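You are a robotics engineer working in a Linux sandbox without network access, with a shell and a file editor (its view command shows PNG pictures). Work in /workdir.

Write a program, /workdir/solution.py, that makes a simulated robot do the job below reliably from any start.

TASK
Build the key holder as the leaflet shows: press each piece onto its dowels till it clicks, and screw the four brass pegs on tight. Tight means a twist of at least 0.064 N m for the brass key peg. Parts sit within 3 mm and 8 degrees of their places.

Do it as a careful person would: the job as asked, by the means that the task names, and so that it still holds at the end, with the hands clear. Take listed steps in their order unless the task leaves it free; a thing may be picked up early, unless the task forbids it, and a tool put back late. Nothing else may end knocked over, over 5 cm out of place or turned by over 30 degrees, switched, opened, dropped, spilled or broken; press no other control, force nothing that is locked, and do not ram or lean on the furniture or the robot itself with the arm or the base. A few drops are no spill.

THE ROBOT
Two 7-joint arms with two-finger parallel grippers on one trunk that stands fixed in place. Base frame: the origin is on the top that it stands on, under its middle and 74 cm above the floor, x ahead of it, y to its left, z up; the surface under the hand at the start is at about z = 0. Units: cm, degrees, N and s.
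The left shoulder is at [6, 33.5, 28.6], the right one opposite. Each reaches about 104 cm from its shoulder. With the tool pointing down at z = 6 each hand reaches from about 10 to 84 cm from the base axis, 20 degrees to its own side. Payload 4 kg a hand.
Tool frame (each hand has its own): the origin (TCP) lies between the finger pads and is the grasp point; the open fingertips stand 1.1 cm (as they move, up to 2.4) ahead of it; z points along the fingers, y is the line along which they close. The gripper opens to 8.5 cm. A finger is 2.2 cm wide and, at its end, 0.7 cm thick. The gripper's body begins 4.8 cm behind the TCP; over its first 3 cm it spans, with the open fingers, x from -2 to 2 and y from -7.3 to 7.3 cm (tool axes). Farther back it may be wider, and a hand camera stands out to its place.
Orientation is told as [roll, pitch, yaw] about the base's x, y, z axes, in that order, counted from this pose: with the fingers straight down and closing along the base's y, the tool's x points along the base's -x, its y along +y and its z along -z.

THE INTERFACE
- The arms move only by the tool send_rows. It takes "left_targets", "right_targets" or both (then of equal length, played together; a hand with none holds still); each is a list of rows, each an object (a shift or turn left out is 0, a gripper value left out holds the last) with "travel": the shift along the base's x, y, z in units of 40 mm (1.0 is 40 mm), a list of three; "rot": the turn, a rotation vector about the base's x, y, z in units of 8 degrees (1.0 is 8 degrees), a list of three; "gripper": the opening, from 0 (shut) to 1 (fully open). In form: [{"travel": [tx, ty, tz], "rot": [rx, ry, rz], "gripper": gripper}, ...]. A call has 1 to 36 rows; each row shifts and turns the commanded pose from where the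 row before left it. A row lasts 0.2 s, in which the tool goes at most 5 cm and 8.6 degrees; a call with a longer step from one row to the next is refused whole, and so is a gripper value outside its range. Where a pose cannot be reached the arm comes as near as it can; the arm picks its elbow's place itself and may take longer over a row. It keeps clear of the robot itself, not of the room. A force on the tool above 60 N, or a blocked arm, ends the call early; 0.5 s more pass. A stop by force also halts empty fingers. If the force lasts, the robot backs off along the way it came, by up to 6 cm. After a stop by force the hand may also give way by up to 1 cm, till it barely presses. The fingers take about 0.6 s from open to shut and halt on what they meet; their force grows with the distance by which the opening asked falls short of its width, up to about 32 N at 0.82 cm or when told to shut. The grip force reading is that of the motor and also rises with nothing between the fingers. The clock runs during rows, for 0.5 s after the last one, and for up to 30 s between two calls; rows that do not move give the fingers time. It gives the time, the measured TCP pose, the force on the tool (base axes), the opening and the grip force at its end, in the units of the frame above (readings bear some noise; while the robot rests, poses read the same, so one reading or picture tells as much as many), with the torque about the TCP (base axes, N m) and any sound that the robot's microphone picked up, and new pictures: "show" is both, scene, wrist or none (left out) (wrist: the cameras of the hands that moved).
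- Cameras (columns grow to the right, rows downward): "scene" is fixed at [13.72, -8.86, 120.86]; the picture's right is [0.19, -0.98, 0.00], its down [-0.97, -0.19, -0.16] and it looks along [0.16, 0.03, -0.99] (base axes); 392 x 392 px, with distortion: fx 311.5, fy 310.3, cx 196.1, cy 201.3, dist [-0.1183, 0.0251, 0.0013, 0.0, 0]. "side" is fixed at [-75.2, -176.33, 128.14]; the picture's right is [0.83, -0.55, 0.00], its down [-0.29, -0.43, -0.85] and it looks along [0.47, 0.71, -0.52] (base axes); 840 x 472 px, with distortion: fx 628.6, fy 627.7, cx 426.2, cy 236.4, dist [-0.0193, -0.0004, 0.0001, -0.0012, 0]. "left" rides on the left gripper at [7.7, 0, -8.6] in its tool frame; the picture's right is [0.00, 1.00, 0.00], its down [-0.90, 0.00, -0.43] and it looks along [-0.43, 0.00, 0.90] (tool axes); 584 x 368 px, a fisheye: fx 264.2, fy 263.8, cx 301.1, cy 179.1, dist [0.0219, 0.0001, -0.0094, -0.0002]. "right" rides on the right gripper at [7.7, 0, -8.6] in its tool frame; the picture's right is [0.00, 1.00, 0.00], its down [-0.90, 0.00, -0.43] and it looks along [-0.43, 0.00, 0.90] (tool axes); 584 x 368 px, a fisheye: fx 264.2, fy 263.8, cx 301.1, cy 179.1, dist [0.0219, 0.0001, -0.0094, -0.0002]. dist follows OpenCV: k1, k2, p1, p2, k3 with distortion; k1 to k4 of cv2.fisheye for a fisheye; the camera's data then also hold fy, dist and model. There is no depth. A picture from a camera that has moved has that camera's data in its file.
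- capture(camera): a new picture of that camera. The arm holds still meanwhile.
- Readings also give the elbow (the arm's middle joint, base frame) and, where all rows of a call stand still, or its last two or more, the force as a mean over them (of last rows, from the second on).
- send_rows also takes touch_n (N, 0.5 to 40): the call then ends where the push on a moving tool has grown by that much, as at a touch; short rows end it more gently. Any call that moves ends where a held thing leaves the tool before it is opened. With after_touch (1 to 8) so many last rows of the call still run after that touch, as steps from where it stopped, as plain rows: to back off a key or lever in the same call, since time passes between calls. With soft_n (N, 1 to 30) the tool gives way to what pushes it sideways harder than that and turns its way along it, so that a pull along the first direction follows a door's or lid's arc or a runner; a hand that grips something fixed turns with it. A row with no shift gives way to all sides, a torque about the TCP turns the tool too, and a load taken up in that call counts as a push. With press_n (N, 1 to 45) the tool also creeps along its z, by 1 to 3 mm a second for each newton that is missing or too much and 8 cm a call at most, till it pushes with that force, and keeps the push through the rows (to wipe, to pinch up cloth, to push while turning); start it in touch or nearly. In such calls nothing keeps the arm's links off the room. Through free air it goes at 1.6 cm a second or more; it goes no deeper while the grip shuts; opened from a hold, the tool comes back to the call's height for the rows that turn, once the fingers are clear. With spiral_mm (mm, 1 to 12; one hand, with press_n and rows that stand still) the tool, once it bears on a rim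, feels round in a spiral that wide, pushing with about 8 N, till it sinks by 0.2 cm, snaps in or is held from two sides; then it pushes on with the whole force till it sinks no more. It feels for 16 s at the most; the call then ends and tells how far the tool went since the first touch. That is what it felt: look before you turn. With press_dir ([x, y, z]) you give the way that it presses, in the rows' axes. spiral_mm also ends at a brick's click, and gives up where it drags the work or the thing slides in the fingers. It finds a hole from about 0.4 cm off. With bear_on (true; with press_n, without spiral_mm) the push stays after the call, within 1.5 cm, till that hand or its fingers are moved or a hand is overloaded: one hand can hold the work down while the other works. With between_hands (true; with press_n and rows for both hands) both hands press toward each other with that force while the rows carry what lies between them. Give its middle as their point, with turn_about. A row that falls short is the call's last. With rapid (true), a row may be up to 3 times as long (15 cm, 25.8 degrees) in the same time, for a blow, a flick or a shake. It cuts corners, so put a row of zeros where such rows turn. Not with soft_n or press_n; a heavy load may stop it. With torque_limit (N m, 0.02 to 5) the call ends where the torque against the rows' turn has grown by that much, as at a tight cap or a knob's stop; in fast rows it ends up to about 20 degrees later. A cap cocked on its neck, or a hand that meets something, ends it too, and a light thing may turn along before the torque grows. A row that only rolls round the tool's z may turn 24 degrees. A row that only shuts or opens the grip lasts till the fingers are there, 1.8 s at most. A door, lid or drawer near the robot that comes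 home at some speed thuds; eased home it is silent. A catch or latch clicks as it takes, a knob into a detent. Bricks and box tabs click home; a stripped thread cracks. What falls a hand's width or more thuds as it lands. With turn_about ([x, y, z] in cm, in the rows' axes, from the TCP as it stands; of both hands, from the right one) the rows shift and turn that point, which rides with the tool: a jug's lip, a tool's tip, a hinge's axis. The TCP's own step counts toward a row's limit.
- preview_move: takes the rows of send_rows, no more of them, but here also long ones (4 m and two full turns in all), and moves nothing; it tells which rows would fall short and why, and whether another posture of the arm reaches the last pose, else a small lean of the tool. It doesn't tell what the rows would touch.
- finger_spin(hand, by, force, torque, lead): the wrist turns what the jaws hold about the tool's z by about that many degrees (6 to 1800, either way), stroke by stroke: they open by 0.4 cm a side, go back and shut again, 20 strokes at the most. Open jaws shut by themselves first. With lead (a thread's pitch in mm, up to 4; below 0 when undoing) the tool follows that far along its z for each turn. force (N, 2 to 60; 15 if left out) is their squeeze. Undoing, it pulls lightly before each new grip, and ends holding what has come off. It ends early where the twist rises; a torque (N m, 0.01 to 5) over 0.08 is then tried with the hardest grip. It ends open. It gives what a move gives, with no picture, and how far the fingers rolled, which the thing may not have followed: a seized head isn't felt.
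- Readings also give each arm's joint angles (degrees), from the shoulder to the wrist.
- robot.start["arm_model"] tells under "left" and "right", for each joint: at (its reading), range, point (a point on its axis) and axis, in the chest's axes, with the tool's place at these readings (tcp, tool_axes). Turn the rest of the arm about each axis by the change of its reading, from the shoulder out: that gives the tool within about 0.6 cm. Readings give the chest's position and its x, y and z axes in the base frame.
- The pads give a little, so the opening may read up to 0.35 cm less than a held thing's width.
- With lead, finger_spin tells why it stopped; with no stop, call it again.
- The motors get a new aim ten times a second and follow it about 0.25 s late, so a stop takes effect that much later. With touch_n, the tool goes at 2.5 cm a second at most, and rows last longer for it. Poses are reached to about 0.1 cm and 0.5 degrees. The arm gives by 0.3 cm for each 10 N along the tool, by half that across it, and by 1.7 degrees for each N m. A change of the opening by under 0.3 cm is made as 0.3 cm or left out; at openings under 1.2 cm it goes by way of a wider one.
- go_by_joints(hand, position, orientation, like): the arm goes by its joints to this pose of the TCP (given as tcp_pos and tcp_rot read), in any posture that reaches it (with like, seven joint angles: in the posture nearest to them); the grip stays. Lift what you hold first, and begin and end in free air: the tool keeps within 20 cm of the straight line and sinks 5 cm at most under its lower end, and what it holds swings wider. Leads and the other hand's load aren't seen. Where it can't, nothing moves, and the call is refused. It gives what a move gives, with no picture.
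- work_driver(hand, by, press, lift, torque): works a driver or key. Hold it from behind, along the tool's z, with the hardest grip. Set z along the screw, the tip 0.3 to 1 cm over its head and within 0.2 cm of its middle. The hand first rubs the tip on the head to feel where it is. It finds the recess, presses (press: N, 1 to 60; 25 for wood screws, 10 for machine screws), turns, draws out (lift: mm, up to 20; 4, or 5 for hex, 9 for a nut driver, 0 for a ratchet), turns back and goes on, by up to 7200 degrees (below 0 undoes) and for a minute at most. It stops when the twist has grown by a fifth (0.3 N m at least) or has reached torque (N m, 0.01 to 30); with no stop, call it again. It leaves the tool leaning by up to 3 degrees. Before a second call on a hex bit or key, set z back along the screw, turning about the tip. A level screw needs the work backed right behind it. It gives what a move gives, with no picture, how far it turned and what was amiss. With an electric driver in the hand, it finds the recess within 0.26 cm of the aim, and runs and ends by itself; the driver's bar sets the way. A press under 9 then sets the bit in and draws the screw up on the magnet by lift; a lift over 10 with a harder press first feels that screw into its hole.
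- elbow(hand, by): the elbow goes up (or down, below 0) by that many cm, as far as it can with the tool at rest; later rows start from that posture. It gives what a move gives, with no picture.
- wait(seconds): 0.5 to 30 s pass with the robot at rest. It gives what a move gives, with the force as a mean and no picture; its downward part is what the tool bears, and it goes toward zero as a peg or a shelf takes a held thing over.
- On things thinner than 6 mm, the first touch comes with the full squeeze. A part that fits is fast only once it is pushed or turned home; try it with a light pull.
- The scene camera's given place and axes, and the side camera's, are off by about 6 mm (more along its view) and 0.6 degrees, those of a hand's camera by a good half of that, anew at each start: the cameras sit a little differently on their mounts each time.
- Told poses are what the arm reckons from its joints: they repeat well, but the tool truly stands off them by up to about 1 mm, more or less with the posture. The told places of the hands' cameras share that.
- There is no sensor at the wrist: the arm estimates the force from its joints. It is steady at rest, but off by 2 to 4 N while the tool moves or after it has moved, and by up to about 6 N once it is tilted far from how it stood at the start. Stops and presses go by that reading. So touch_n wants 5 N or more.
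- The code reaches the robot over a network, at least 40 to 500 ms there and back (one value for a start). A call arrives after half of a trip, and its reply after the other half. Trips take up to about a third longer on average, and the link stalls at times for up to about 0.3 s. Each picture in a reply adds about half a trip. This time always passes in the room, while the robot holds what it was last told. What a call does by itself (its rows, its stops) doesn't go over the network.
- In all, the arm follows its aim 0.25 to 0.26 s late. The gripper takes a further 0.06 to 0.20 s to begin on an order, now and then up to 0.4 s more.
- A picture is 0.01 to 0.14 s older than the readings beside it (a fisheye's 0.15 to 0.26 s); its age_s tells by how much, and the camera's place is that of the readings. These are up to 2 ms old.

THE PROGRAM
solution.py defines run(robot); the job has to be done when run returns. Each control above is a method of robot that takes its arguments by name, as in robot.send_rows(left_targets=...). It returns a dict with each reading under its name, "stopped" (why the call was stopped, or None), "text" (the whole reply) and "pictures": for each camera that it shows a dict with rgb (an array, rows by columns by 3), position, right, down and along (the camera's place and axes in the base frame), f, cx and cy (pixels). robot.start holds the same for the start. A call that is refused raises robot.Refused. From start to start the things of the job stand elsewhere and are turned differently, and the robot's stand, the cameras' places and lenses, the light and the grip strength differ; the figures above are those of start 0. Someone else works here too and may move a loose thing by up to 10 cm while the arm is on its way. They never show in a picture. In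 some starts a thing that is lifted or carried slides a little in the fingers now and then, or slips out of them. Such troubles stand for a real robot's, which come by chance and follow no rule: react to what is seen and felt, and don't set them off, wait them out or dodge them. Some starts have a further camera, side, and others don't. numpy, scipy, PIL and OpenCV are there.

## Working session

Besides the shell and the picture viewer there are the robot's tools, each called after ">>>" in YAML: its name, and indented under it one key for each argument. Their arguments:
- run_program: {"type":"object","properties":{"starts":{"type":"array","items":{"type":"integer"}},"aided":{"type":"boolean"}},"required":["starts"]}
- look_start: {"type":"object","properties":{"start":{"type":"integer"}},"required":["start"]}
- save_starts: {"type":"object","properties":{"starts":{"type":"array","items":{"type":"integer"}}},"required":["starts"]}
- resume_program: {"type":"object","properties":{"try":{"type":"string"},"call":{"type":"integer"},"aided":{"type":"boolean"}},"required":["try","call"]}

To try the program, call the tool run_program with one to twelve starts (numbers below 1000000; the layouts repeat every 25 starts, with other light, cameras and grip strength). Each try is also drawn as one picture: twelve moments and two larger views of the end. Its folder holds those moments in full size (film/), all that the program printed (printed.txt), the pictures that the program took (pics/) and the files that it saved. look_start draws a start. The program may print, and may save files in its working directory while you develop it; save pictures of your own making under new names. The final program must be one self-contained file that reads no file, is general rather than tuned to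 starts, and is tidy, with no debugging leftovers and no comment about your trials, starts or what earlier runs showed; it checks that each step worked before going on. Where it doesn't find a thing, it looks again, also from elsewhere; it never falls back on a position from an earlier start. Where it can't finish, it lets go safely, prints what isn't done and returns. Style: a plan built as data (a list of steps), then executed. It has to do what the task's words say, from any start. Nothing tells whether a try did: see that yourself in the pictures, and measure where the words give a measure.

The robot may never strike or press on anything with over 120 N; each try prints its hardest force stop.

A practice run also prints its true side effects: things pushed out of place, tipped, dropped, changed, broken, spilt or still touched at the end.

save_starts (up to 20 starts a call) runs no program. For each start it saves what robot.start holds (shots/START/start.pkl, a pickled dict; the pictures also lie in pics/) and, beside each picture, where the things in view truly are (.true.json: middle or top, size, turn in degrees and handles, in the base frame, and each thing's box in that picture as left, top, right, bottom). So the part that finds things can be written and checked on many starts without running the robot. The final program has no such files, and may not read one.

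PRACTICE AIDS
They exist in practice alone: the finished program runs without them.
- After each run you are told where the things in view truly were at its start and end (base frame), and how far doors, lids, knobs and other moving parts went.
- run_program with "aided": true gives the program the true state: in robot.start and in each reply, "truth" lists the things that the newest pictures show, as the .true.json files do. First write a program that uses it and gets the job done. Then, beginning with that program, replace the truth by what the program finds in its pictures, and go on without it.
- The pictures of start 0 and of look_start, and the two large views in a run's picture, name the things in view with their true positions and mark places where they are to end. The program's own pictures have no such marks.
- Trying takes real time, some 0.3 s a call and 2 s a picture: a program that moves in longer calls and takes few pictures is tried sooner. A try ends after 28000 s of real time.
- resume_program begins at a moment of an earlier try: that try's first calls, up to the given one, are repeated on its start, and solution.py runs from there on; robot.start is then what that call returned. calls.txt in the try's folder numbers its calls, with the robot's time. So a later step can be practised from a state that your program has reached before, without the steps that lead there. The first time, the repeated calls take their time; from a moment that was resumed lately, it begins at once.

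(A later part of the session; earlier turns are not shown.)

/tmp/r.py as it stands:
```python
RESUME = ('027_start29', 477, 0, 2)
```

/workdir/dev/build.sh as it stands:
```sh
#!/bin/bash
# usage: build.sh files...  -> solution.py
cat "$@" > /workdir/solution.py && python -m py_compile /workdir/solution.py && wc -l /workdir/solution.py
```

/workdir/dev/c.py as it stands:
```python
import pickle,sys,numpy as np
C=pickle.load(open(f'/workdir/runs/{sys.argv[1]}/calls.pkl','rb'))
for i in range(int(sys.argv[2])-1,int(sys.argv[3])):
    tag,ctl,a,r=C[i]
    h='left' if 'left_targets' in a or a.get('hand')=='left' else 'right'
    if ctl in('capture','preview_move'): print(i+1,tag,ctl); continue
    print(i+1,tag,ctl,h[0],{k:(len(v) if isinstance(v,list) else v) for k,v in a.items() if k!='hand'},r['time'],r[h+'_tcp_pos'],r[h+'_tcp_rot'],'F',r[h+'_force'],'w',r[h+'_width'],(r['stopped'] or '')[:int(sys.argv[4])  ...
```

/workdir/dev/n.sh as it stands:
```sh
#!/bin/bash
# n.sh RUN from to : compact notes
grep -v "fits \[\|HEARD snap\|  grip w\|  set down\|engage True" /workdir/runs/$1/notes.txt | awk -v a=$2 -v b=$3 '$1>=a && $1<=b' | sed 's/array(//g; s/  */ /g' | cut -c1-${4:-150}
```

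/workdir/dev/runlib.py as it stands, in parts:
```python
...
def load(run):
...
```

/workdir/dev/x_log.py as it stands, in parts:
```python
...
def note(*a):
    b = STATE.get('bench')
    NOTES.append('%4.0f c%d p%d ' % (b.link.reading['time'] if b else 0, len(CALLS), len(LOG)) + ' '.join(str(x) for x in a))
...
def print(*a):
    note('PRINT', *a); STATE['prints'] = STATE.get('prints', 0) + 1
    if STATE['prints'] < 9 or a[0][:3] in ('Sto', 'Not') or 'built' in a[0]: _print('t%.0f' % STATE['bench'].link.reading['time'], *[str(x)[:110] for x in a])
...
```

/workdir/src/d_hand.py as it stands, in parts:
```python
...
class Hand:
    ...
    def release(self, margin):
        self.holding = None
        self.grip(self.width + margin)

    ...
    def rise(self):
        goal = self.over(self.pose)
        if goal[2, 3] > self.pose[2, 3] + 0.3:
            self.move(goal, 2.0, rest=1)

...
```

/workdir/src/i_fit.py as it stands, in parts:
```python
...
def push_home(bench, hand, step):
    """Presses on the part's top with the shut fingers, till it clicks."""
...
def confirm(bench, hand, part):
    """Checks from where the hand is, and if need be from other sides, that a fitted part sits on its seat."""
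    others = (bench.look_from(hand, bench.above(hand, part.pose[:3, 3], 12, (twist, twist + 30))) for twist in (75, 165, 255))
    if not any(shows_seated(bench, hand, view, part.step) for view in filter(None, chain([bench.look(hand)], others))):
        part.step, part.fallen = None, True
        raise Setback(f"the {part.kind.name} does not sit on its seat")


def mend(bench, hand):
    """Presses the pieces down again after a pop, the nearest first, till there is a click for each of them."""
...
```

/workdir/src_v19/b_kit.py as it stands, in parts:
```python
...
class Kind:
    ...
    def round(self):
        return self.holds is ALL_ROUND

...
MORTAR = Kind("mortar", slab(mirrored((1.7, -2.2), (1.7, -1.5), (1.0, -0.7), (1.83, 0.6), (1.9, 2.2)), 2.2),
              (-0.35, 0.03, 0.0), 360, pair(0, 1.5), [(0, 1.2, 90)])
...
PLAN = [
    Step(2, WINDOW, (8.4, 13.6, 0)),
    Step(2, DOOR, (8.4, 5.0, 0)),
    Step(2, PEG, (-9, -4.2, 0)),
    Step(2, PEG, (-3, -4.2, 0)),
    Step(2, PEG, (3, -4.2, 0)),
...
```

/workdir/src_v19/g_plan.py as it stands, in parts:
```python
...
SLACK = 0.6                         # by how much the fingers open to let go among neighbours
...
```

View /tmp/m.png

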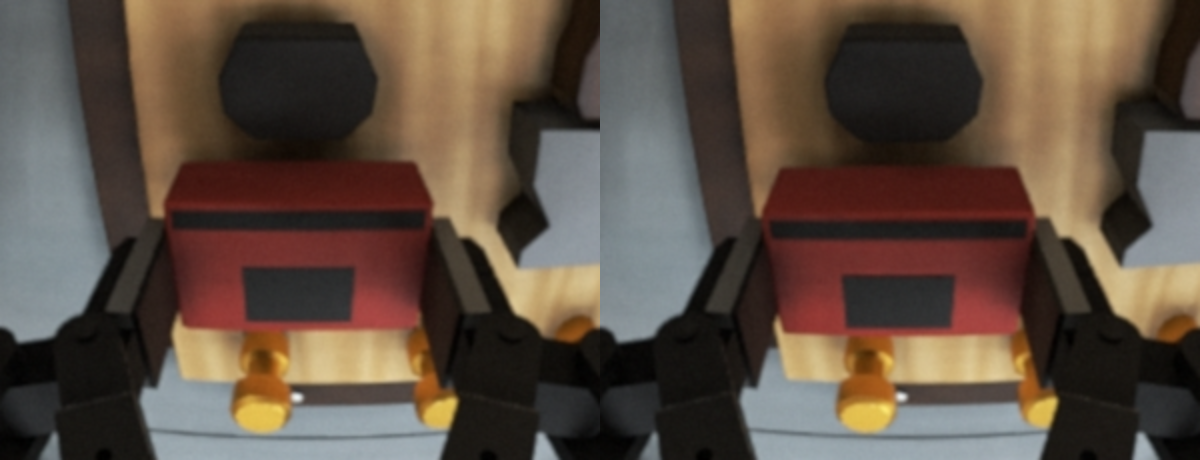

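```bash
cd /workdir; cat > /tmp/x_try.py <<'E'


def carry_out(b, plan):
    h = b.hands[0]; part = h.holding; step = plan[-1]
    b.link.clicks -= 1; b.link.popped = True
    h.release(SLACK); h.rise(); note('released', b.link.clicks)
    push_home(b, h, step)
    part.pose, part.step = b.board @ step.seat, step
    confirm(b, h, part); b.link.clicks -= EXTRA; mend(b, h)
EXTRA = 1
E
echo "RESUME = ('027_start29', 502, 1, 1)" > /tmp/r.py; dev/build.sh src/[a-y]*.py dev/x_log.py /tmp/r.py dev/x_resume.py /tmp/x_try.py
```

```text
2447 /workdir/solution.py
```

>>> resume_program:
  try: "027_start29"
  call: 502
  aided: true

```text
start 29: the program ran to its end; ended at 1321 s after 34 calls; force stops 0; side effects: none; picture: runs/030_start29/film.png
truly, at the start (base frame, cm): miniature ledge middle [37.0, 25.0, 1.6], turned -17.0 degrees; miniature roof middle [35.5, -14.0, 2.0], turned -14.0 degrees; miniature shelf middle [21.5, 35.7, 0.7], turned -12.0 degrees; miniature stove middle [21.3, 48.9, 1.1], turned 8.0 degrees; miniature pot middle [43.7, 36.9, 1.0], turned -140.0 degrees; miniature mortar middle [57.9, 33.4, 1.1], turned -161.0 degrees; miniature pestle middle [57.1, 40.8, 0.9], turned -92.0 degrees; miniature door middle [36.4, 45.6, 0.8], turned 149.0 degrees; miniature window middle [23.5, -34.4, 0.8], turned -47.0 degrees; miniature water jar middle [19.9, -26.0, 1.0], turned -30.0 degrees; miniature cheese middle [46.5, -39.7, 0.9], turned 118.0 degrees; miniature sieve middle [40.9, -37.6, 0.8], turned 2.0 degrees; brass key peg middle [21.6, -47.4, 1.0], turned -39.0 degrees; brass key peg middle [33.8, -44.0, 1.0], turned -127.0 degrees; brass key peg middle [27.5, -24.6, 1.0], turned -90.0 degrees; brass key peg middle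 [51.0, -44.1, 1.0], turned 1.0 degrees
truly, at the end (base frame, cm): miniature ledge middle [37.0, 25.0, 1.6], turned -17.0 degrees; miniature roof middle [35.5, -14.0, 2.0], turned -14.0 degrees; miniature shelf middle [21.5, 35.7, 0.7], turned -12.0 degrees; miniature stove middle [21.3, 48.9, 1.1], turned 8.0 degrees; miniature pot middle [31.5, 13.8, 2.2], turned -90.0 degrees; miniature mortar middle [59.6, 30.6, 1.1], turned 154.0 degrees; miniature pestle middle [33.7, 5.8, 2.1], turned -91.0 degrees; miniature door middle [30.5, -2.4, 2.0], turned 90.0 degrees; miniature window middle [39.1, -2.4, 2.0], turned 90.0 degrees; miniature water jar middle [19.9, -26.0, 1.0], turned -30.0 degrees; miniature cheese middle [46.5, -39.7, 0.9], turned 118.0 degrees; miniature sieve middle [39.3, 4.6, 2.0], turned 90.0 degrees; brass key peg middle [21.3, 3.0, 2.9], turned -8.0 degrees; brass key peg middle [21.3, 9.0, 2.9], turned -114.0 degrees; brass key peg middle [21.3, 15.0, 2.9], turned -100.0 degrees; brass key peg middle [21.3, -3.0, 2.9], turned -153.0 degrees
t1314 Stopping, as the mortar does not sit on its seat.
t1321 Not done 7
clicks 4
CHECK ['mortar [31.13 24.81 -1.2 ] -116', 'stove [-6.88 35.11 -1.2 ] 98', 'roof [ -6.77 -19.97  -1.2 ] 76', 'ledge [11.53 19.01 -1.2 ] 73']
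```

```bash
cd /workdir; grep -v "fits \[\|grip w" runs/030_start29/notes.txt | head -60 | sed 's/  */ /g' | cut -c1-130
```

```text
1272 c2 p0 released 4
1272 c2 p0 push_home mortar
1282 c7 p0 press {'press_n': 32} went [-0.05 0.02 1.92] -0.10 F [-5.2, 8.1, 33.1] 
1290 c12 p0 press {'press_n': 44} went [0.04 0.01 1.15] -0.00 F [-5.2, 9.4, 43.4] 
1299 c17 p0 press {'press_n': 44} went [-0.05 0.01 0.24] 0.10 F [-8.8, 10.4, 42.7] 
1300 c19 p1 seated False 0.04/0.57 [ 0.14 0.07 -0. -0. 0. 3.17]
1306 c22 p2 seated False 0.06/1.00 [-0.01 -0.03 -0. -0. -0. 0.66]
1310 c25 p3 seated False 0.09/1.00 [ 0.02 0.09 0. -0. -0. -1.87]
1314 c28 p4 seated False 0.05/1.00 [ 0.07 -0.01 -0. -0. 0. 0.52]
1314 c28 p4 PRINT Stopping, as the mortar does not sit on its seat.
1321 c32 p4 PRINT Not done 7
1321 c33 p5 CHECK ['mortar [31.13 24.81 -1.2 ] -116', 'stove [-6.88 35.11 -1.2 ] 98', 'roof [ -6.77 -19.97 -1.2 ] 76', 'ledge [11.
```

```bash
cd /workdir; cat > /tmp/x_try.py <<'E'


def carry_out(b, plan):
    h = b.hands[0]; b.link.popped = True
    part = [p for p in b.parts if p.kind is MORTAR][0]; part.step = PLAN[9]; part.pose = b.board @ part.step.seat
    b.link.clicks = 5; mend(b, h); note('mended', b.link.clicks)
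    b.link.clicks = 5; mend(b, h); note('mended', b.link.clicks)
E
echo "RESUME = ('027_start29', 506, 0, 1)" > /tmp/r.py; dev/build.sh src/[a-y]*.py dev/x_log.py /tmp/r.py dev/x_resume.py /tmp/x_try.py
```

```text
2444 /workdir/solution.py
```

>>> resume_program:
  try: "027_start29"
  call: 506
  aided: true

```text
start 29: the program ran to its end; ended at 1462 s after 117 calls; force stops 0; side effects: none; picture: runs/031_start29/film.png
truly, at the start (base frame, cm): miniature ledge middle [37.0, 25.0, 1.6], turned -17.0 degrees; miniature roof middle [35.5, -14.0, 2.0], turned -14.0 degrees; miniature shelf middle [21.5, 35.7, 0.7], turned -12.0 degrees; miniature stove middle [21.3, 48.9, 1.1], turned 8.0 degrees; miniature pot middle [43.7, 36.9, 1.0], turned -140.0 degrees; miniature mortar middle [57.9, 33.4, 1.1], turned -161.0 degrees; miniature pestle middle [57.1, 40.8, 0.9], turned -92.0 degrees; miniature door middle [36.4, 45.6, 0.8], turned 149.0 degrees; miniature window middle [23.5, -34.4, 0.8], turned -47.0 degrees; miniature water jar middle [19.9, -26.0, 1.0], turned -30.0 degrees; miniature cheese middle [46.5, -39.7, 0.9], turned 118.0 degrees; miniature sieve middle [40.9, -37.6, 0.8], turned 2.0 degrees; brass key peg middle [21.6, -47.4, 1.0], turned -39.0 degrees; brass key peg middle [33.8, -44.0, 1.0], turned -127.0 degrees; brass key peg middle [27.5, -24.6, 1.0], turned -90.0 degrees; brass key peg middle [51.0, -44.1, 1.0], turned 1.0 degrees
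truly, at the end (base frame, cm): miniature ledge middle [37.0, 25.0, 1.6], turned -17.0 degrees; miniature roof middle [35.5, -14.0, 2.0], turned -14.0 degrees; miniature shelf middle [21.5, 35.7, 0.7], turned -12.0 degrees; miniature stove middle [21.3, 48.9, 1.1], turned 8.0 degrees; miniature pot middle [31.6, 13.7, 2.2], turned -90.0 degrees; miniature mortar middle [28.6, 5.7, 2.3], turned -91.0 degrees; miniature pestle middle [33.8, 5.7, 2.1], turned -91.0 degrees; miniature door middle [30.6, -2.5, 2.0], turned 90.0 degrees; miniature window middle [39.2, -2.5, 2.0], turned 90.0 degrees; miniature water jar middle [19.9, -26.0, 1.0], turned -30.0 degrees; miniature cheese middle [46.5, -39.7, 0.9], turned 118.0 degrees; miniature sieve middle [39.4, 4.5, 2.0], turned 90.0 degrees; brass key peg middle [21.4, 2.9, 2.9], turned -8.0 degrees; brass key peg middle [21.4, 8.9, 2.9], turned -114.0 degrees; brass key peg middle [21.4, 14.9, 2.9], turned -100.0 degrees; brass key peg middle [21.4, -3.1, 2.9], turned -153.0 degrees
t1461 Not done 6
clicks 5
CHECK ['stove [-6.88 35.11 -1.2 ] 98', 'roof [ -6.77 -19.97  -1.2 ] 76', 'ledge [11.53 19.01 -1.2 ] 73', 'shelf [-13.18  22.52  -1.8 ] 78']
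```

```bash
cd /workdir; grep -v "fits \[\|grip w" runs/031_start29/notes.txt | head -60 | sed 's/  */ /g' | cut -c1-110
```

```text
1281 c0 p0 mend 5
1281 c1 p1 seated True 0.86/1.00 [ 0.02 -0.01 0. 0. -0. -0.73]
1281 c1 p1 push_home mortar
1290 c6 p1 HEARD snap
1290 c6 p1 press {'press_n': 32} went [-0.04 0.01 0.14] -0.10 F [-5.2, 3.9, 31.0] 
1291 c7 p1 mended 6
1291 c7 p1 mend 5
1291 c8 p2 seated True 0.83/0.84 [ 0.02 0. -0. 0. -0. -0.81]
1291 c8 p2 push_home mortar
1299 c13 p2 press {'press_n': 32} went [ 0. -0.02 0.01] -0.10 F [-5.0, 6.4, 31.1] 
1307 c18 p2 press {'press_n': 44} went [ 0.02 -0.02 0.03] 0.10 F [-5.5, 8.1, 45.0] 
1316 c23 p2 press {'press_n': 44} went [-0.01 -0.01 0.03] -0.20 F [-7.4, 8.9, 45.2] 
1317 c25 p3 seated False 0.00/0.00 [0. 0. 0. 0. 0. 0.]
1321 c28 p4 seated True 0.75/1.00 [-0.02 0.03 -0. 0. -0. -0.01]
1321 c28 p4 push_home pestle
1330 c33 p4 press {'press_n': 32} went [ 0. -0.01 0.02] -0.10 F [-6.8, 6.8, 31.9] 
1339 c38 p4 press {'press_n': 44} went [ 0.03 -0.01 0.02] 0.10 F [-6.3, 7.4, 45.4] 
1347 c43 p4 press {'press_n': 44} went [-0.01 -0.03 0.03] -0.10 F [-7.8, 8.3, 45.3] 
1348 c45 p5 seated True 0.81/0.64 [-0.06 0.03 -0. 0. 0. -0.04]
1348 c45 p5 push_home door
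1358 c50 p5 press {'press_n': 32} went [ 0. -0. 0.02] -0.00 F [-5.3, 10.6, 33.3] 
1366 c55 p5 press {'press_n': 44} went [ 0.01 -0.03 0.03] -0.10 F [-7.9, 13.3, 46.1] 
1375 c60 p5 press {'press_n': 44} went [ 0.01 -0. 0.03] 0.00 F [-8.2, 11.4, 43.6] 
1376 c62 p6 seated False 0.00/0.00 [0. 0. 0. 0. 0. 0.]
1382 c67 p7 seated True 0.92/1.00 [ 0.02 0.01 -0. 0. -0. -1.44]
1382 c67 p7 push_home pot
1391 c72 p7 press {'press_n': 32} went [ 0.01 -0.01 0.03] -0.00 F [-5.2, 5.4, 31.9] 
1399 c77 p7 press {'press_n': 44} went [ 0. -0. 0.03] -0.00 F [-5.7, 6.6, 45.4] 
1407 c82 p7 press {'press_n': 44} went [-0.05 -0.02 0.02] 0.30 F [-5.6, 8.0, 43.6] 
1409 c84 p8 seated True 0.72/1.00 [-0. 0. -0. 0. 0. -0.64]
1409 c84 p8 push_home sieve
1418 c89 p8 press {'press_n': 32} went [ 0.01 -0.01 0.02] -0.00 F [-6.5, 8.2, 31.6] 
1427 c94 p8 press {'press_n': 44} went [ 0.01 -0.01 0.03] -0.00 F [-9.2, 11.9, 44.0] 
1428 c96 p9 seated True 0.97/1.00 [-0. -0.01 -0. 0. 0. 0.26]
1428 c96 p9 push_home window
1437 c101 p9 press {'press_n': 32} went [-0. -0.01 0.02] 0.00 F [-5.8, 9.1, 31.5] 
1445 c106 p9 press {'press_n': 44} went [-0. -0.01 0.03] -0.10 F [-9.1, 13.3, 43.5] 
1454 c111 p9 press {'press_n': 44} went [-0.01 0. 0.03] 0.10 F [-9.6, 13.9, 44.2] 
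1455 c112 p9 mended 5
1461 c115 p9 PRINT Not done 6
1461 c116 p10 CHECK ['stove [-6.88 35.11 -1.2 ] 98', 'roof [ -6.77 -19.97 -1.2 ] 76', 'ledge [11.53 19.01 -1.2
```

```bash
cd /workdir; rm -rf src_v20; cp -r src src_v20; dev/build.sh src/[a-y]*.py dev/x_log.py; python - <<'E'
import pickle,glob,collections
first=True
for f in sorted(glob.glob('/workdir/runs/027_*/calls.pkl')):
    C=pickle.load(open(f,'rb')); out=[]; tot=0
    for c in C:
        if c[1]=='finger_spin':
            tot+=c[3]['fingers rolled']
            if c[3]['stopped']:
                if first: print(c[2]); print({k:v for k,v in c[3].items() if k not in('text',) and not k.startswith(('left_','right_','chest'))}); print(c[3]['text'][-500:]); first=False
                out.append((round(tot),c[3]['stopped'][:90],c[3][c[2]['hand']+'_moment'][2])); tot=0
    print(f.split('/')[-2],[(a,m) for a,b,m in out], set(b for a,b,m in out))
E
```

```text
2412 /workdir/solution.py
{'hand': 'right', 'by': 120, 'force': 20, 'torque': 0.12, 'lead': 1.0}
{'stopped': 'the twist at the wrist rose to the torque asked for', 'time': 424.3, 'fingers rolled': 87.0, 'strokes': 3}
pos: [21.38, 4.92, 5.57]
right_tcp_rot: [-0.5, 0.3, -106.4]
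right_force: [-0.4, -0.2, 1.5]
right_mean force: [-0.47, -0.19, 1.44]
right_moment: [0.25, 0.09, 0.01]
right_width: 2.91
right_gripper_force: 0.1
right_joint angles: [55.5, 36.3, -16.9, 112.5, 17.4, 33.2, -10.3]
right_elbow: [20.49, -12.88, 62.62]
chest position: [0.0, -0.01, 28.57]
chest axes: [[1.0, 0.0, 0.0], [0.0, 1.0, 0.0], [0.0, 0.0, 1.0]]
fingers rolled: 87.0
strokes: 3
stopped: the twist at the wrist rose to the torque asked for
027_start25 [(1047, 0.01), (1047, 0.04), (1082, 0.18), (1048, -0.11)] {'the twist at the wrist rose to the torque asked for'}
027_start26 [(1048, -0.16), (1048, 0.03), (1048, 0.02), (1048, 0.02)] {'the twist at the wrist rose to the torque asked for'}
027_start27 [(1082, 0.16), (1082, -0.02), (1054, 0.08), (1082, -0.02)] {'the twist at the wrist rose to the torque asked for'}
027_start28 [(1048, -0.06), (1054, 0.12), (1082, -0.02), (1047, 0.08)] {'the twist at the wrist rose to the torque asked for'}
027_start29 [(1048, -0.01), (1048, 0.23), (1082, 0.07), (1048, 0.26)] {'the twist at the wrist rose to the torque asked for'}
027_start30 [(1048, 0.17), (1082, -0.06), (1048, 0.08), (1082, -0.02)] {'the twist at the wrist rose to the torque asked for'}
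```

>>> run_program:
  starts: [31,32,33,34,35,36,37,38]

```text
start 31: the program ran to its end; ended at 1705 s after 774 calls; force stops 0; side effects: none; picture: runs/032_start31/film.png
truly, at the start (base frame, cm): miniature ledge middle [35.6, 24.0, 1.6], turned -3.0 degrees; miniature roof middle [35.5, -14.0, 2.0], turned -14.0 degrees; miniature shelf middle [51.7, 44.0, 0.7], turned 95.0 degrees; miniature stove middle [23.8, 35.9, 1.1], turned 112.0 degrees; miniature pot middle [41.0, 28.6, 1.0], turned 10.0 degrees; miniature mortar middle [24.2, 46.7, 1.1], turned 131.0 degrees; miniature pestle middle [49.9, 54.0, 0.9], turned 107.0 degrees; miniature door middle [37.5, 38.7, 0.8], turned 137.0 degrees; miniature window middle [29.1, -27.1, 0.8], turned -3.0 degrees; miniature water jar middle [27.6, -40.5, 1.0], turned 169.0 degrees; miniature cheese middle [21.3, -46.5, 0.9], turned -106.0 degrees; miniature sieve middle [40.3, -32.2, 0.8], turned 142.0 degrees; brass key peg middle [46.9, -28.1, 1.0], turned -33.0 degrees; brass key peg middle [58.6, -30.7, 1.0], turned -166.0 degrees; brass key peg middle [45.3, -38.7, 1.0], turned -156.0 degrees; brass key peg middle [14.8, -26.0, 1.0], turned 118.0 degrees
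truly, at the end (base frame, cm): miniature ledge middle [25.5, 5.9, 2.8], turned -90.0 degrees; miniature roof middle [42.3, 5.9, 3.2], turned 90.0 degrees; miniature shelf middle [34.7, 13.1, 2.5], turned -90.0 degrees; miniature stove middle [28.2, 13.7, 2.3], turned -90.0 degrees; miniature pot middle [31.5, 13.7, 2.2], turned -91.0 degrees; miniature mortar middle [28.5, 5.7, 2.3], turned -90.0 degrees; miniature pestle middle [33.7, 5.7, 2.1], turned 90.0 degrees; miniature door middle [30.5, -2.5, 2.0], turned 90.0 degrees; miniature window middle [39.1, -2.5, 2.0], turned 90.0 degrees; miniature water jar middle [37.4, 10.7, 2.2], turned -89.0 degrees; miniature cheese middle [36.8, 15.7, 2.1], turned -57.0 degrees; miniature sieve middle [39.3, 4.5, 2.0], turned -179.0 degrees; brass key peg middle [21.3, 8.9, 2.9], turned -138.0 degrees; brass key peg middle [21.3, -3.1, 2.9], turned -131.0 degrees; brass key peg middle [21.3, 2.9, 2.9], turned -3.0 degrees; brass key peg middle [21.3, 14.9, 2.9], turned -141.0 degrees
t43 Looking from elsewhere: the right hand finds no free way.
t240 The brass peg is not where it was.
t267 The brass peg is not where it was.
t736 Trying again, as the fingers did not get the brass peg as meant.
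t742 The brass peg is not where it was.
t1705 The key holder is built.
clicks 12

start 32: the program ran to its end; ended at 1904 s after 838 calls; force stops 0; side effects: none; picture: runs/032_start32/film.png
truly, at the start (base frame, cm): miniature ledge middle [28.3, 42.2, 0.7], turned -3.0 degrees; miniature roof middle [35.5, 1.0, 2.0], turned -14.0 degrees; miniature shelf middle [16.7, 48.9, 0.7], turned 178.0 degrees; miniature stove middle [32.9, 66.9, 1.1], turned -64.0 degrees; miniature pot middle [46.1, 40.3, 1.0], turned 169.0 degrees; miniature mortar middle [58.8, 50.6, 1.1], turned -88.0 degrees; miniature pestle middle [13.4, 61.8, 0.9], turned -74.0 degrees; miniature door middle [47.2, 71.2, 0.8], turned -96.0 degrees; miniature window middle [13.2, -16.2, 0.8], turned -108.0 degrees; miniature water jar middle [32.1, -17.5, 1.0], turned 158.0 degrees; miniature cheese middle [37.4, -22.7, 0.9], turned -113.0 degrees; miniature sieve middle [53.5, -28.1, 0.8], turned -99.0 degrees; brass key peg middle [45.1, -21.5, 1.0], turned -39.0 degrees; brass key peg middle [49.7, -14.7, 1.0], turned 37.0 degrees; brass key peg middle [12.1, -1.7, 1.0], turned 38.0 degrees; brass key peg middle [37.7, -28.9, 1.0], turned 114.0 degrees
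truly, at the end (base frame, cm): miniature ledge middle [25.5, 21.0, 2.8], turned 90.0 degrees; miniature roof middle [42.3, 21.0, 3.2], turned -90.0 degrees; miniature shelf middle [34.7, 28.2, 2.5], turned -90.0 degrees; miniature stove middle [28.2, 28.8, 2.3], turned -90.0 degrees; miniature pot middle [31.5, 28.8, 2.2], turned -91.0 degrees; miniature mortar middle [28.5, 20.8, 2.3], turned -90.0 degrees; miniature pestle middle [33.7, 20.8, 2.1], turned -89.0 degrees; miniature door middle [30.5, 12.6, 2.0], turned -90.0 degrees; miniature window middle [39.1, 12.6, 2.0], turned -90.0 degrees; miniature water jar middle [37.4, 25.8, 2.2], turned -91.0 degrees; miniature cheese middle [36.8, 30.8, 2.1], turned -54.0 degrees; miniature sieve middle [39.3, 19.6, 2.0], turned -90.0 degrees; brass key peg middle [21.3, 18.0, 2.9], turned -131.0 degrees; brass key peg middle [21.3, 24.0, 2.9], turned -145.0 degrees; brass key peg middle [21.3, 30.0, 2.9], turned 162.0 degrees; brass key peg middle [21.3, 12.0, 2.9], turned 160.0 degrees
t115 Looking from elsewhere: the left hand finds no free way.
t186 Trying again, as the window does not sit in the fingers as it was taken.
t1363 Trying again, as the stove slipped out of the fingers.
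t1680 Trying again, as the shelf slipped out of the fingers.
t1903 The key holder is built.
clicks 12

start 33: the program ran to its end; ended at 1858 s after 815 calls; force stops 0; side effects: none; picture: runs/032_start33/film.png
truly, at the start (base frame, cm): miniature ledge middle [24.9, 14.0, 0.7], turned 170.0 degrees; miniature roof middle [35.5, -29.0, 2.0], turned -14.0 degrees; miniature shelf middle [56.1, 39.1, 0.7], turned 168.0 degrees; miniature stove middle [43.1, 10.7, 1.1], turned 14.0 degrees; miniature pot middle [18.8, 33.4, 1.0], turned -122.0 degrees; miniature mortar middle [28.7, 27.2, 1.1], turned -63.0 degrees; miniature pestle middle [31.6, 42.8, 0.9], turned -81.0 degrees; miniature door middle [43.5, 26.7, 0.8], turned -2.0 degrees; miniature window middle [60.9, -43.8, 0.8], turned -12.0 degrees; miniature water jar middle [46.6, -43.0, 1.0], turned 136.0 degrees; miniature cheese middle [56.8, -38.3, 0.9], turned -87.0 degrees; miniature sieve middle [40.5, -56.0, 0.8], turned 37.0 degrees; brass key peg middle [38.2, -39.2, 1.0], turned 95.0 degrees; brass key peg middle [13.4, -48.1, 1.0], turned -101.0 degrees; brass key peg middle [21.8, -44.4, 1.0], turned 104.0 degrees; brass key peg middle [13.8, -54.4, 1.0], turned -48.0 degrees
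truly, at the end (base frame, cm): miniature ledge middle [25.5, -9.0, 2.8], turned 90.0 degrees; miniature roof middle [42.3, -9.1, 3.2], turned 90.0 degrees; miniature shelf middle [34.8, -1.8, 2.5], turned -90.0 degrees; miniature stove middle [28.3, -1.2, 2.3], turned -90.0 degrees; miniature pot middle [31.6, -1.2, 2.2], turned -91.0 degrees; miniature mortar middle [28.5, -9.2, 2.3], turned -90.0 degrees; miniature pestle middle [33.7, -9.2, 2.1], turned -90.0 degrees; miniature door middle [30.5, -17.4, 2.0], turned 90.0 degrees; miniature window middle [39.1, -17.5, 2.0], turned 88.0 degrees; miniature water jar middle [37.5, -4.3, 2.2], turned -91.0 degrees; miniature cheese middle [36.9, 0.7, 2.1], turned -79.0 degrees; miniature sieve middle [39.3, -10.5, 2.0], turned 89.0 degrees; brass key peg middle [21.4, 0.0, 2.9], turned -96.0 degrees; brass key peg middle [21.3, -12.0, 2.9], turned -140.0 degrees; brass key peg middle [21.4, -6.0, 2.9], turned -99.0 degrees; brass key peg middle [21.3, -18.0, 2.9], turned -111.0 degrees
t94 Looking from elsewhere: the left hand finds no free way.
t102 Looking from elsewhere: the right hand finds no free way.
t142 Trying again, as the window slipped out of the fingers.
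t169 Trying again, as the window does not sit in the fingers as it was taken.
t347 Trying again, as something is in the way of the brass peg.
t1323 Trying again, as the pot does not sit in the fingers as it was taken.
t1449 Trying again, as the stove does not sit in the fingers as it was taken.
t1517 The roof is not where it was.
t1858 The key holder is built.
clicks 12

start 34: the program ran to its end; ended at 1978 s after 885 calls; force stops 0; side effects: none; picture: runs/032_start34/film.png
truly, at the start (base frame, cm): miniature ledge middle [34.3, 21.8, 1.6], turned -1.0 degrees; miniature roof middle [35.5, -19.0, 2.0], turned -14.0 degrees; miniature shelf middle [47.1, 44.4, 0.7], turned -111.0 degrees; miniature stove middle [15.5, 24.8, 1.1], turned 140.0 degrees; miniature pot middle [18.9, 37.9, 1.0], turned -160.0 degrees; miniature mortar middle [34.2, 41.4, 1.1], turned 28.0 degrees; miniature pestle middle [34.5, 26.9, 0.9], turned -143.0 degrees; miniature door middle [50.7, 31.5, 0.8], turned -16.0 degrees; miniature window middle [17.4, -33.5, 0.8], turned -156.0 degrees; miniature water jar middle [47.5, -29.7, 1.0], turned 161.0 degrees; miniature cheese middle [31.6, -37.5, 0.9], turned -93.0 degrees; miniature sieve middle [16.2, -52.6, 0.8], turned 106.0 degrees; brass key peg middle [36.6, -36.5, 1.0], turned 110.0 degrees; brass key peg middle [42.9, -36.6, 1.0], turned -1.0 degrees; brass key peg middle [56.9, -25.3, 1.0], turned 10.0 degrees; brass key peg middle [27.4, -43.3, 1.0], turned 111.0 degrees
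truly, at the end (base frame, cm): miniature ledge middle [25.5, 1.0, 2.8], turned 90.0 degrees; miniature roof middle [42.3, 0.9, 3.2], turned 90.0 degrees; miniature shelf middle [34.7, 8.1, 2.5], turned 89.0 degrees; miniature stove middle [28.2, 8.7, 2.3], turned -90.0 degrees; miniature pot middle [31.5, 8.7, 2.2], turned -91.0 degrees; miniature mortar middle [28.5, 0.7, 2.3], turned -91.0 degrees; miniature pestle middle [33.7, 0.7, 2.1], turned -91.0 degrees; miniature door middle [30.5, -7.5, 2.0], turned -90.0 degrees; miniature window middle [39.1, -7.5, 2.0], turned -90.0 degrees; miniature water jar middle [37.4, 5.7, 2.2], turned -90.0 degrees; miniature cheese middle [36.8, 10.7, 2.1], turned -89.0 degrees; miniature sieve middle [39.3, -0.5, 2.0], turned 180.0 degrees; brass key peg middle [21.3, 10.0, 2.9], turned -114.0 degrees; brass key peg middle [21.3, 4.0, 2.9], turned 141.0 degrees; brass key peg middle [21.3, -8.0, 2.9], turned 67.0 degrees; brass key peg middle [21.3, -2.0, 2.9], turned -130.0 degrees
t213 Trying again, as the window does not sit in the fingers as it was taken.
t294 Trying again, as the door does not sit in the fingers as it was taken.
t323 Trying again, as the door slipped out of the fingers.
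t436 Trying again, as the brass peg slipped out of the fingers.
t679 Trying again, as the brass peg slipped out of the fingers.
t1112 Trying again, as the brass peg slipped out of the fingers.
t1583 Trying again, as the stove slipped out of the fingers.
t1620 Trying again, as the stove slipped out of the fingers.
t1977 The key holder is built.
clicks 12

start 35: the program ran to its end; ended at 1982 s after 774 calls; force stops 0; side effects: none; picture: runs/032_start35/film.png
truly, at the start (base frame, cm): miniature ledge middle [56.7, 32.8, 1.6], turned -72.0 degrees; miniature roof middle [25.8, 3.9, 2.0], turned -58.0 degrees; miniature shelf middle [71.1, 57.4, 0.7], turned -171.0 degrees; miniature stove middle [70.5, 37.2, 1.1], turned 80.0 degrees; miniature pot middle [60.8, 50.1, 1.0], turned -20.0 degrees; miniature mortar middle [48.6, 52.3, 1.1], turned 36.0 degrees; miniature pestle middle [76.1, 49.2, 0.9], turned 162.0 degrees; miniature door middle [59.9, 63.2, 0.8], turned 44.0 degrees; miniature window middle [1.4, 12.9, 0.8], turned 159.0 degrees; miniature water jar middle [13.7, -0.6, 1.0], turned -15.0 degrees; miniature cheese middle [11.1, -10.8, 0.9], turned -15.0 degrees; miniature sieve middle [16.7, -19.5, 0.8], turned 103.0 degrees; brass key peg middle [19.9, -14.3, 1.0], turned -77.0 degrees; brass key peg middle [38.8, -12.7, 1.0], turned 96.0 degrees; brass key peg middle [-7.9, 6.6, 1.0], turned -130.0 degrees; brass key peg middle [4.2, -9.4, 1.0], turned -169.0 degrees
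truly, at the end (base frame, cm): miniature ledge middle [32.9, 25.2, 2.8], turned 45.0 degrees; miniature roof middle [44.8, 13.3, 3.2], turned 45.0 degrees; miniature shelf middle [44.5, 23.7, 2.5], turned -135.0 degrees; miniature stove middle [40.3, 28.8, 2.3], turned -135.0 degrees; miniature pot middle [42.7, 26.4, 2.2], turned -134.0 degrees; miniature mortar middle [34.9, 22.9, 2.3], turned -135.0 degrees; miniature pestle middle [38.5, 19.2, 2.1], turned -135.0 degrees; miniature door middle [30.5, 15.7, 2.0], turned 45.0 degrees; miniature window middle [36.5, 9.6, 2.0], turned -135.0 degrees; miniature water jar middle [44.7, 20.1, 2.2], turned -135.0 degrees; miniature cheese middle [47.8, 24.1, 2.1], turned 34.0 degrees; miniature sieve middle [41.6, 14.4, 2.0], turned 134.0 degrees; brass key peg middle [32.1, 30.3, 2.9], turned -75.0 degrees; brass key peg middle [36.3, 34.5, 2.9], turned -42.0 degrees; brass key peg middle [27.8, 26.0, 2.9], turned 125.0 degrees; brass key peg middle [23.6, 21.8, 2.9], turned -144.0 degrees
t75 Looking from elsewhere: the left hand finds no free way.
t78 Looking from elsewhere: the left hand finds no free way.
t739 The brass peg is not where it was.
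t1981 The key holder is built.
clicks 12

start 36: the program ran to its end; ended at 1678 s after 748 calls; force stops 0; side effects: none; picture: runs/032_start36/film.png
truly, at the start (base frame, cm): miniature ledge middle [35.7, 25.3, 1.6], turned -2.0 degrees; miniature roof middle [35.5, -19.0, 2.0], turned -13.0 degrees; miniature shelf middle [24.9, 55.8, 0.7], turned -142.0 degrees; miniature stove middle [53.2, 28.2, 1.1], turned 62.0 degrees; miniature pot middle [22.3, 34.0, 1.0], turned -96.0 degrees; miniature mortar middle [15.8, 30.1, 1.1], turned -124.0 degrees; miniature pestle middle [48.8, 37.3, 0.9], turned -84.0 degrees; miniature door middle [43.0, 49.4, 0.8], turned -65.0 degrees; miniature window middle [37.2, -55.7, 0.8], turned -158.0 degrees; miniature water jar middle [16.6, -26.5, 1.0], turned -8.0 degrees; miniature cheese middle [40.4, -34.5, 0.9], turned 20.0 degrees; miniature sieve middle [16.0, -45.3, 0.8], turned -180.0 degrees; brass key peg middle [48.4, -37.1, 1.0], turned 21.0 degrees; brass key peg middle [43.1, -44.8, 1.0], turned 142.0 degrees; brass key peg middle [37.9, -44.9, 1.0], turned -77.0 degrees; brass key peg middle [32.4, -36.0, 1.0], turned 159.0 degrees
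truly, at the end (base frame, cm): miniature ledge middle [25.5, 1.0, 2.8], turned -90.0 degrees; miniature roof middle [42.3, 1.0, 3.2], turned 90.0 degrees; miniature shelf middle [34.7, 8.2, 2.5], turned 90.0 degrees; miniature stove middle [28.2, 8.8, 2.3], turned -90.0 degrees; miniature pot middle [31.5, 8.8, 2.2], turned -89.0 degrees; miniature mortar middle [28.5, 0.8, 2.3], turned -90.0 degrees; miniature pestle middle [33.7, 0.8, 2.1], turned -89.0 degrees; miniature door middle [30.5, -7.4, 2.0], turned -90.0 degrees; miniature window middle [39.1, -7.4, 2.0], turned -90.0 degrees; miniature water jar middle [37.4, 5.8, 2.2], turned -89.0 degrees; miniature cheese middle [36.8, 10.8, 2.1], turned 30.0 degrees; miniature sieve middle [39.3, -0.4, 2.0], turned -91.0 degrees; brass key peg middle [21.3, 4.0, 2.9], turned -109.0 degrees; brass key peg middle [21.3, -8.0, 2.9], turned -118.0 degrees; brass key peg middle [21.3, -2.0, 2.9], turned -133.0 degrees; brass key peg middle [21.3, 10.0, 2.9], turned -103.0 degrees
t1678 The key holder is built.
clicks 12

start 37: the program ran to its end; ended at 1768 s after 797 calls; force stops 0; side effects: none; picture: runs/032_start37/film.png
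truly, at the start (base frame, cm): miniature ledge middle [26.9, 20.1, 1.6], turned 7.0 degrees; miniature roof middle [35.5, -19.0, 2.0], turned -14.0 degrees; miniature shelf middle [32.3, 28.0, 0.7], turned 167.0 degrees; miniature stove middle [20.1, 40.1, 1.1], turned -90.0 degrees; miniature pot middle [30.2, 37.5, 1.0], turned 131.0 degrees; miniature mortar middle [43.7, 35.9, 1.1], turned -105.0 degrees; miniature pestle middle [53.1, 51.2, 0.9], turned -63.0 degrees; miniature door middle [26.4, 52.7, 0.8], turned -130.0 degrees; miniature window middle [20.8, -40.4, 0.8], turned 126.0 degrees; miniature water jar middle [29.0, -46.5, 1.0], turned -161.0 degrees; miniature cheese middle [21.4, -50.7, 0.9], turned 75.0 degrees; miniature sieve middle [38.3, -33.5, 0.8], turned -15.0 degrees; brass key peg middle [12.8, -22.7, 1.0], turned 43.0 degrees; brass key peg middle [46.9, -35.5, 1.0], turned 44.0 degrees; brass key peg middle [28.2, -38.4, 1.0], turned -71.0 degrees; brass key peg middle [18.2, -23.8, 1.0], turned -174.0 degrees
truly, at the end (base frame, cm): miniature ledge middle [25.5, 1.0, 2.8], turned 90.0 degrees; miniature roof middle [42.3, 0.9, 3.2], turned 90.0 degrees; miniature shelf middle [34.7, 8.1, 2.5], turned 90.0 degrees; miniature stove middle [28.2, 8.8, 2.3], turned -90.0 degrees; miniature pot middle [31.5, 8.7, 2.2], turned -90.0 degrees; miniature mortar middle [28.5, 0.8, 2.3], turned -90.0 degrees; miniature pestle middle [33.7, 0.7, 2.1], turned -90.0 degrees; miniature door middle [30.4, -7.5, 2.0], turned -90.0 degrees; miniature window middle [39.0, -7.5, 2.0], turned 90.0 degrees; miniature water jar middle [37.4, 5.7, 2.2], turned -89.0 degrees; miniature cheese middle [36.8, 10.7, 2.1], turned 102.0 degrees; miniature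 sieve middle [39.2, -0.5, 2.0], turned 0.0 degrees; brass key peg middle [21.3, 10.0, 2.9], turned -94.0 degrees; brass key peg middle [21.2, -8.0, 2.9], turned -130.0 degrees; brass key peg middle [21.2, -2.0, 2.9], turned -115.0 degrees; brass key peg middle [21.3, 4.0, 2.9], turned -103.0 degrees
t168 Trying again, as the fingers did not get the window as meant.
t173 The window is not where it was.
t1146 Trying again, as the way down to the board is not free.
t1152 Trying again, as something is in the way of the pestle.
t1425 Trying again, as the ledge slipped out of the fingers.
t1636 Trying again, as the cheese slipped out of the fingers.
t1767 The key holder is built.
clicks 12

start 38: the program ran to its end; ended at 1774 s after 801 calls; force stops 0; side effects: none; picture: runs/032_start38/film.png
truly, at the start (base frame, cm): miniature ledge middle [22.6, 59.9, 0.7], turned 159.0 degrees; miniature roof middle [30.5, -14.0, 2.0], turned -14.0 degrees; miniature shelf middle [19.0, 34.7, 0.7], turned -87.0 degrees; miniature stove middle [45.2, 53.5, 1.1], turned -153.0 degrees; miniature pot middle [45.5, 20.0, 1.0], turned -26.0 degrees; miniature mortar middle [29.3, 48.8, 1.1], turned -113.0 degrees; miniature pestle middle [42.1, 39.6, 0.9], turned -6.0 degrees; miniature door middle [32.9, 37.8, 0.8], turned -109.0 degrees; miniature window middle [51.2, -21.2, 0.8], turned -145.0 degrees; miniature water jar middle [31.8, -34.7, 1.0], turned 117.0 degrees; miniature cheese middle [45.8, -27.3, 0.9], turned -6.0 degrees; miniature sieve middle [38.5, -27.5, 0.8], turned 78.0 degrees; brass key peg middle [12.6, -21.6, 1.0], turned -24.0 degrees; brass key peg middle [27.8, -24.5, 1.0], turned 72.0 degrees; brass key peg middle [18.6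, -32.5, 1.0], turned -111.0 degrees; brass key peg middle [4.3, -14.3, 1.0], turned 118.0 degrees
truly, at the end (base frame, cm): miniature ledge middle [20.5, 6.0, 2.8], turned -90.0 degrees; miniature roof middle [37.3, 6.0, 3.2], turned 90.0 degrees; miniature shelf middle [29.7, 13.2, 2.5], turned 89.0 degrees; miniature stove middle [23.2, 13.8, 2.3], turned -90.0 degrees; miniature pot middle [26.5, 13.8, 2.2], turned -90.0 degrees; miniature mortar middle [23.5, 5.8, 2.3], turned -91.0 degrees; miniature pestle middle [28.7, 5.8, 2.1], turned -90.0 degrees; miniature door middle [25.5, -2.4, 2.0], turned 90.0 degrees; miniature window middle [34.1, -2.4, 2.0], turned -90.0 degrees; miniature water jar middle [32.4, 10.8, 2.2], turned -92.0 degrees; miniature cheese middle [31.8, 15.8, 2.1], turned -12.0 degrees; miniature sieve middle [34.3, 4.6, 2.0], turned 90.0 degrees; brass key peg middle [16.3, 9.0, 2.9], turned -82.0 degrees; brass key peg middle [16.3, 3.0, 2.9], turned -122.0 degrees; brass key peg middle [16.3, -3.0, 2.9], turned -117.0 degrees; brass key peg middle [16.3, 15.0, 2.9], turned -140.0 degrees
t109 Looking from elsewhere: the left hand finds no free way.
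t252 Trying again, as the door slipped out of the fingers.
t1355 Trying again, as the stove slipped out of the fingers.
t1774 The key holder is built.
clicks 12
```

```bash
cd /workdir; dev/n.sh 032_start37 1115 1215 150; echo; dev/n.sh 032_start33 315 400 150; cd dev; python c.py 032_start37 $(awk '$1>=1135{print substr($2,2)-6; exit}' ../runs/032_start37/notes.txt) $(awk '$1>=1152{print substr($2,2); exit}' ../runs/032_start37/notes.txt) | cut -c1-200
```

```text
1119 c428 p50 press {'press_n': 14, 'spiral_mm': 2.5} went [-0.11 0.11 0.74] 0.10 F [0.0, 2.3, -0.3] ): SANK
1122 c431 p51 seated True 0.79/1.00 [-0. -0.02 -0. 0. -0. 2.04]
1125 c434 p52 sight pestle ('0.54', [-0.04, -0.07, 0. ]), '')
1125 c434 p52 take pestle fit left at [53.01 51.1 0.9 ] r50 t186 l0 w1.50 -> [33.69 0.69 2.1 ] t229 c-1.7
1146 c444 p52 PRINT Trying again, as the way down to the board is not free.
1152 c448 p52 PRINT Trying again, as something is in the way of the pestle.
1171 c459 p53 holes False
1171 c459 p53 sight pestle ('0.71', [ 0.12, -0.06, -0. ]), '')
1171 c459 p53 take pestle fit right at [47.68 21.78 0.9 ] r69 t232 l0 w1.50 -> [33.69 0.69 2.1 ] t231 c0.2
1186 c468 p54 line_up held [-0.06 0.03 -0. -0. 0. 0.43] miss [ 0.03 -0.1 1.13 -0.12 0.37 -0.32]
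1198 c478 p54 lower h0.66 F [-0.2, 0.6, 0.3]
1204 c479 p54 press {'press_n': 14, 'spiral_mm': 2.5} went [-0.29 0.02 0.8 ] 0.00 F [2.4, 0.8, -0.1] ): SANK
1207 c482 p55 seated True 0.76/1.00 [ 0.04 0.01 0. -0. 0. 0.17]
1212 c485 p56 sight pot ('0.86', [ 0.06, 0.27, -0. ]), '')
1212 c485 p56 take pot set down left at [30.03 37.45 1. ] r25 t121 l12 w2.60 -> [38.65 48.87 1. ] t165 c0.2

 315 c154 p30 press {'press_n': 14, 'spiral_mm': 2.5} went [-0.05 -0.04 0.72] -0.10 F [-1.2, 0.1, 0.9] : SANK
 318 c157 p31 seated True 0.76/1.00 [ 0.05 -0.01 0. -0. -0. -0.33]
 326 c162 p32 sight brass peg ('0.70', [0.08, 0.02, 0. ]), '')
 326 c162 p32 take brass peg set down right at [ 38.28 -39.19 0.95] r33 t251 l20 w2.00 -> [ 35.44 -46.03 1.7 ] t244 c7.3
 347 c170 p32 PRINT Trying again, as something is in the way of the brass peg.
 366 c180 p33 sight brass peg ('0.76', [-0.13, -0.3 , -0.07]), 'FALLEN tilt 88')
 366 c180 p33 take brass peg set down right at [ 29.31 -61.33 0.95] r38 t161 l20 w2.00 -> [ 29.44 -61.03 1.7 ] t254 c9.3
 395 c192 p34 sight brass peg ('0.82', [0.01, 0.02, 0. ]), '')
 395 c192 p34 take brass peg fit right at [ 29.45 -61. 1.7 ] r37 t190 l0 w2.00 -> [21.24 -0.03 2.9 ] t125 c-1.2
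433  send_rows l {'left_targets': 10} 1125.2 [53.08, 51.17, 8.77] [0.0, -0.2, -153.3] F [-1.1, -0.4, 0.6] w 3.71  
434 sight capture
435 take send_rows l {'left_targets': 4} 1128.8 [52.93, 51.13, 8.74] [0.0, 0.3, -153.3] F [0.5, -0.4, 0.8] w 3.71  
436 take send_rows l {'left_targets': 6, 'touch_n': 8} 1131.7 [52.97, 50.99, 3.08] [0.1, 0.2, -153.3] F [-1.0, -1.4, 0.6] w 3.71  
437 take send_rows l {'left_targets': 2} 1132.8 [53.08, 51.18, 3.1] [0.0, -0.4, -153.3] F [0.3, 0.5, -0.4] w 3.71  
438 take send_rows l {'left_targets': 2} 1133.8 [52.99, 51.08, 3.11] [0.1, 0.2, -153.3] F [0.6, 0.2, 1.5] w 3.71  
439 take send_rows l {'left_targets': 2} 1135.2 [53.01, 51.08, 3.12] [0.1, 0.3, -153.3] F [0.5, -0.8, 1.6] w 1.6  
440 lower preview_move
441 lower send_rows r {'right_targets': 14} 1138.9 [36.01, -32.96, 14.96] [-0.2, 0.3, -180.0] F [2.1, -0.1, -1.7] w 4.37  
442 lower preview_move
443 lower send_rows l {'left_targets': 21} 1143.9 [33.65, 0.71, 9.4] [0.0, 0.3, 179.7] F [-0.2, 0.1, -0.1] w 1.6  
444 lower send_rows l {'left_targets': 4, 'touch_n': 8} 1145.6 [33.58, 0.76, 7.74] [0.0, 0.3, 179.7] F [-0.9, -1.2, 0.5] w 1.6 stopped in row 3 (left hand): the force on the tool changed by as much 
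445  send_rows l {'left_targets': 2} 1146.6 [33.63, 0.74, 9.44] [0.0, 0.3, 179.6] F [-0.3, -0.8, 0.4] w 1.6  
446 set_down preview_move
447 set_down send_rows l {'left_targets': 11} 1149.8 [47.52, 21.84, 9.42] [-0.2, 0.0, 150.4] F [-0.7, -1.7, 1.2] w 1.6  
448 set_down send_rows l {'left_targets': 6, 'touch_n': 8} 1152.5 [47.46, 21.88, 5.54] [-0.2, 0.4, 149.9] F [0.5, -0.9, 1.1] w 1.6 stopped in row 6 (left hand): the force on the tool changed by as muc
```

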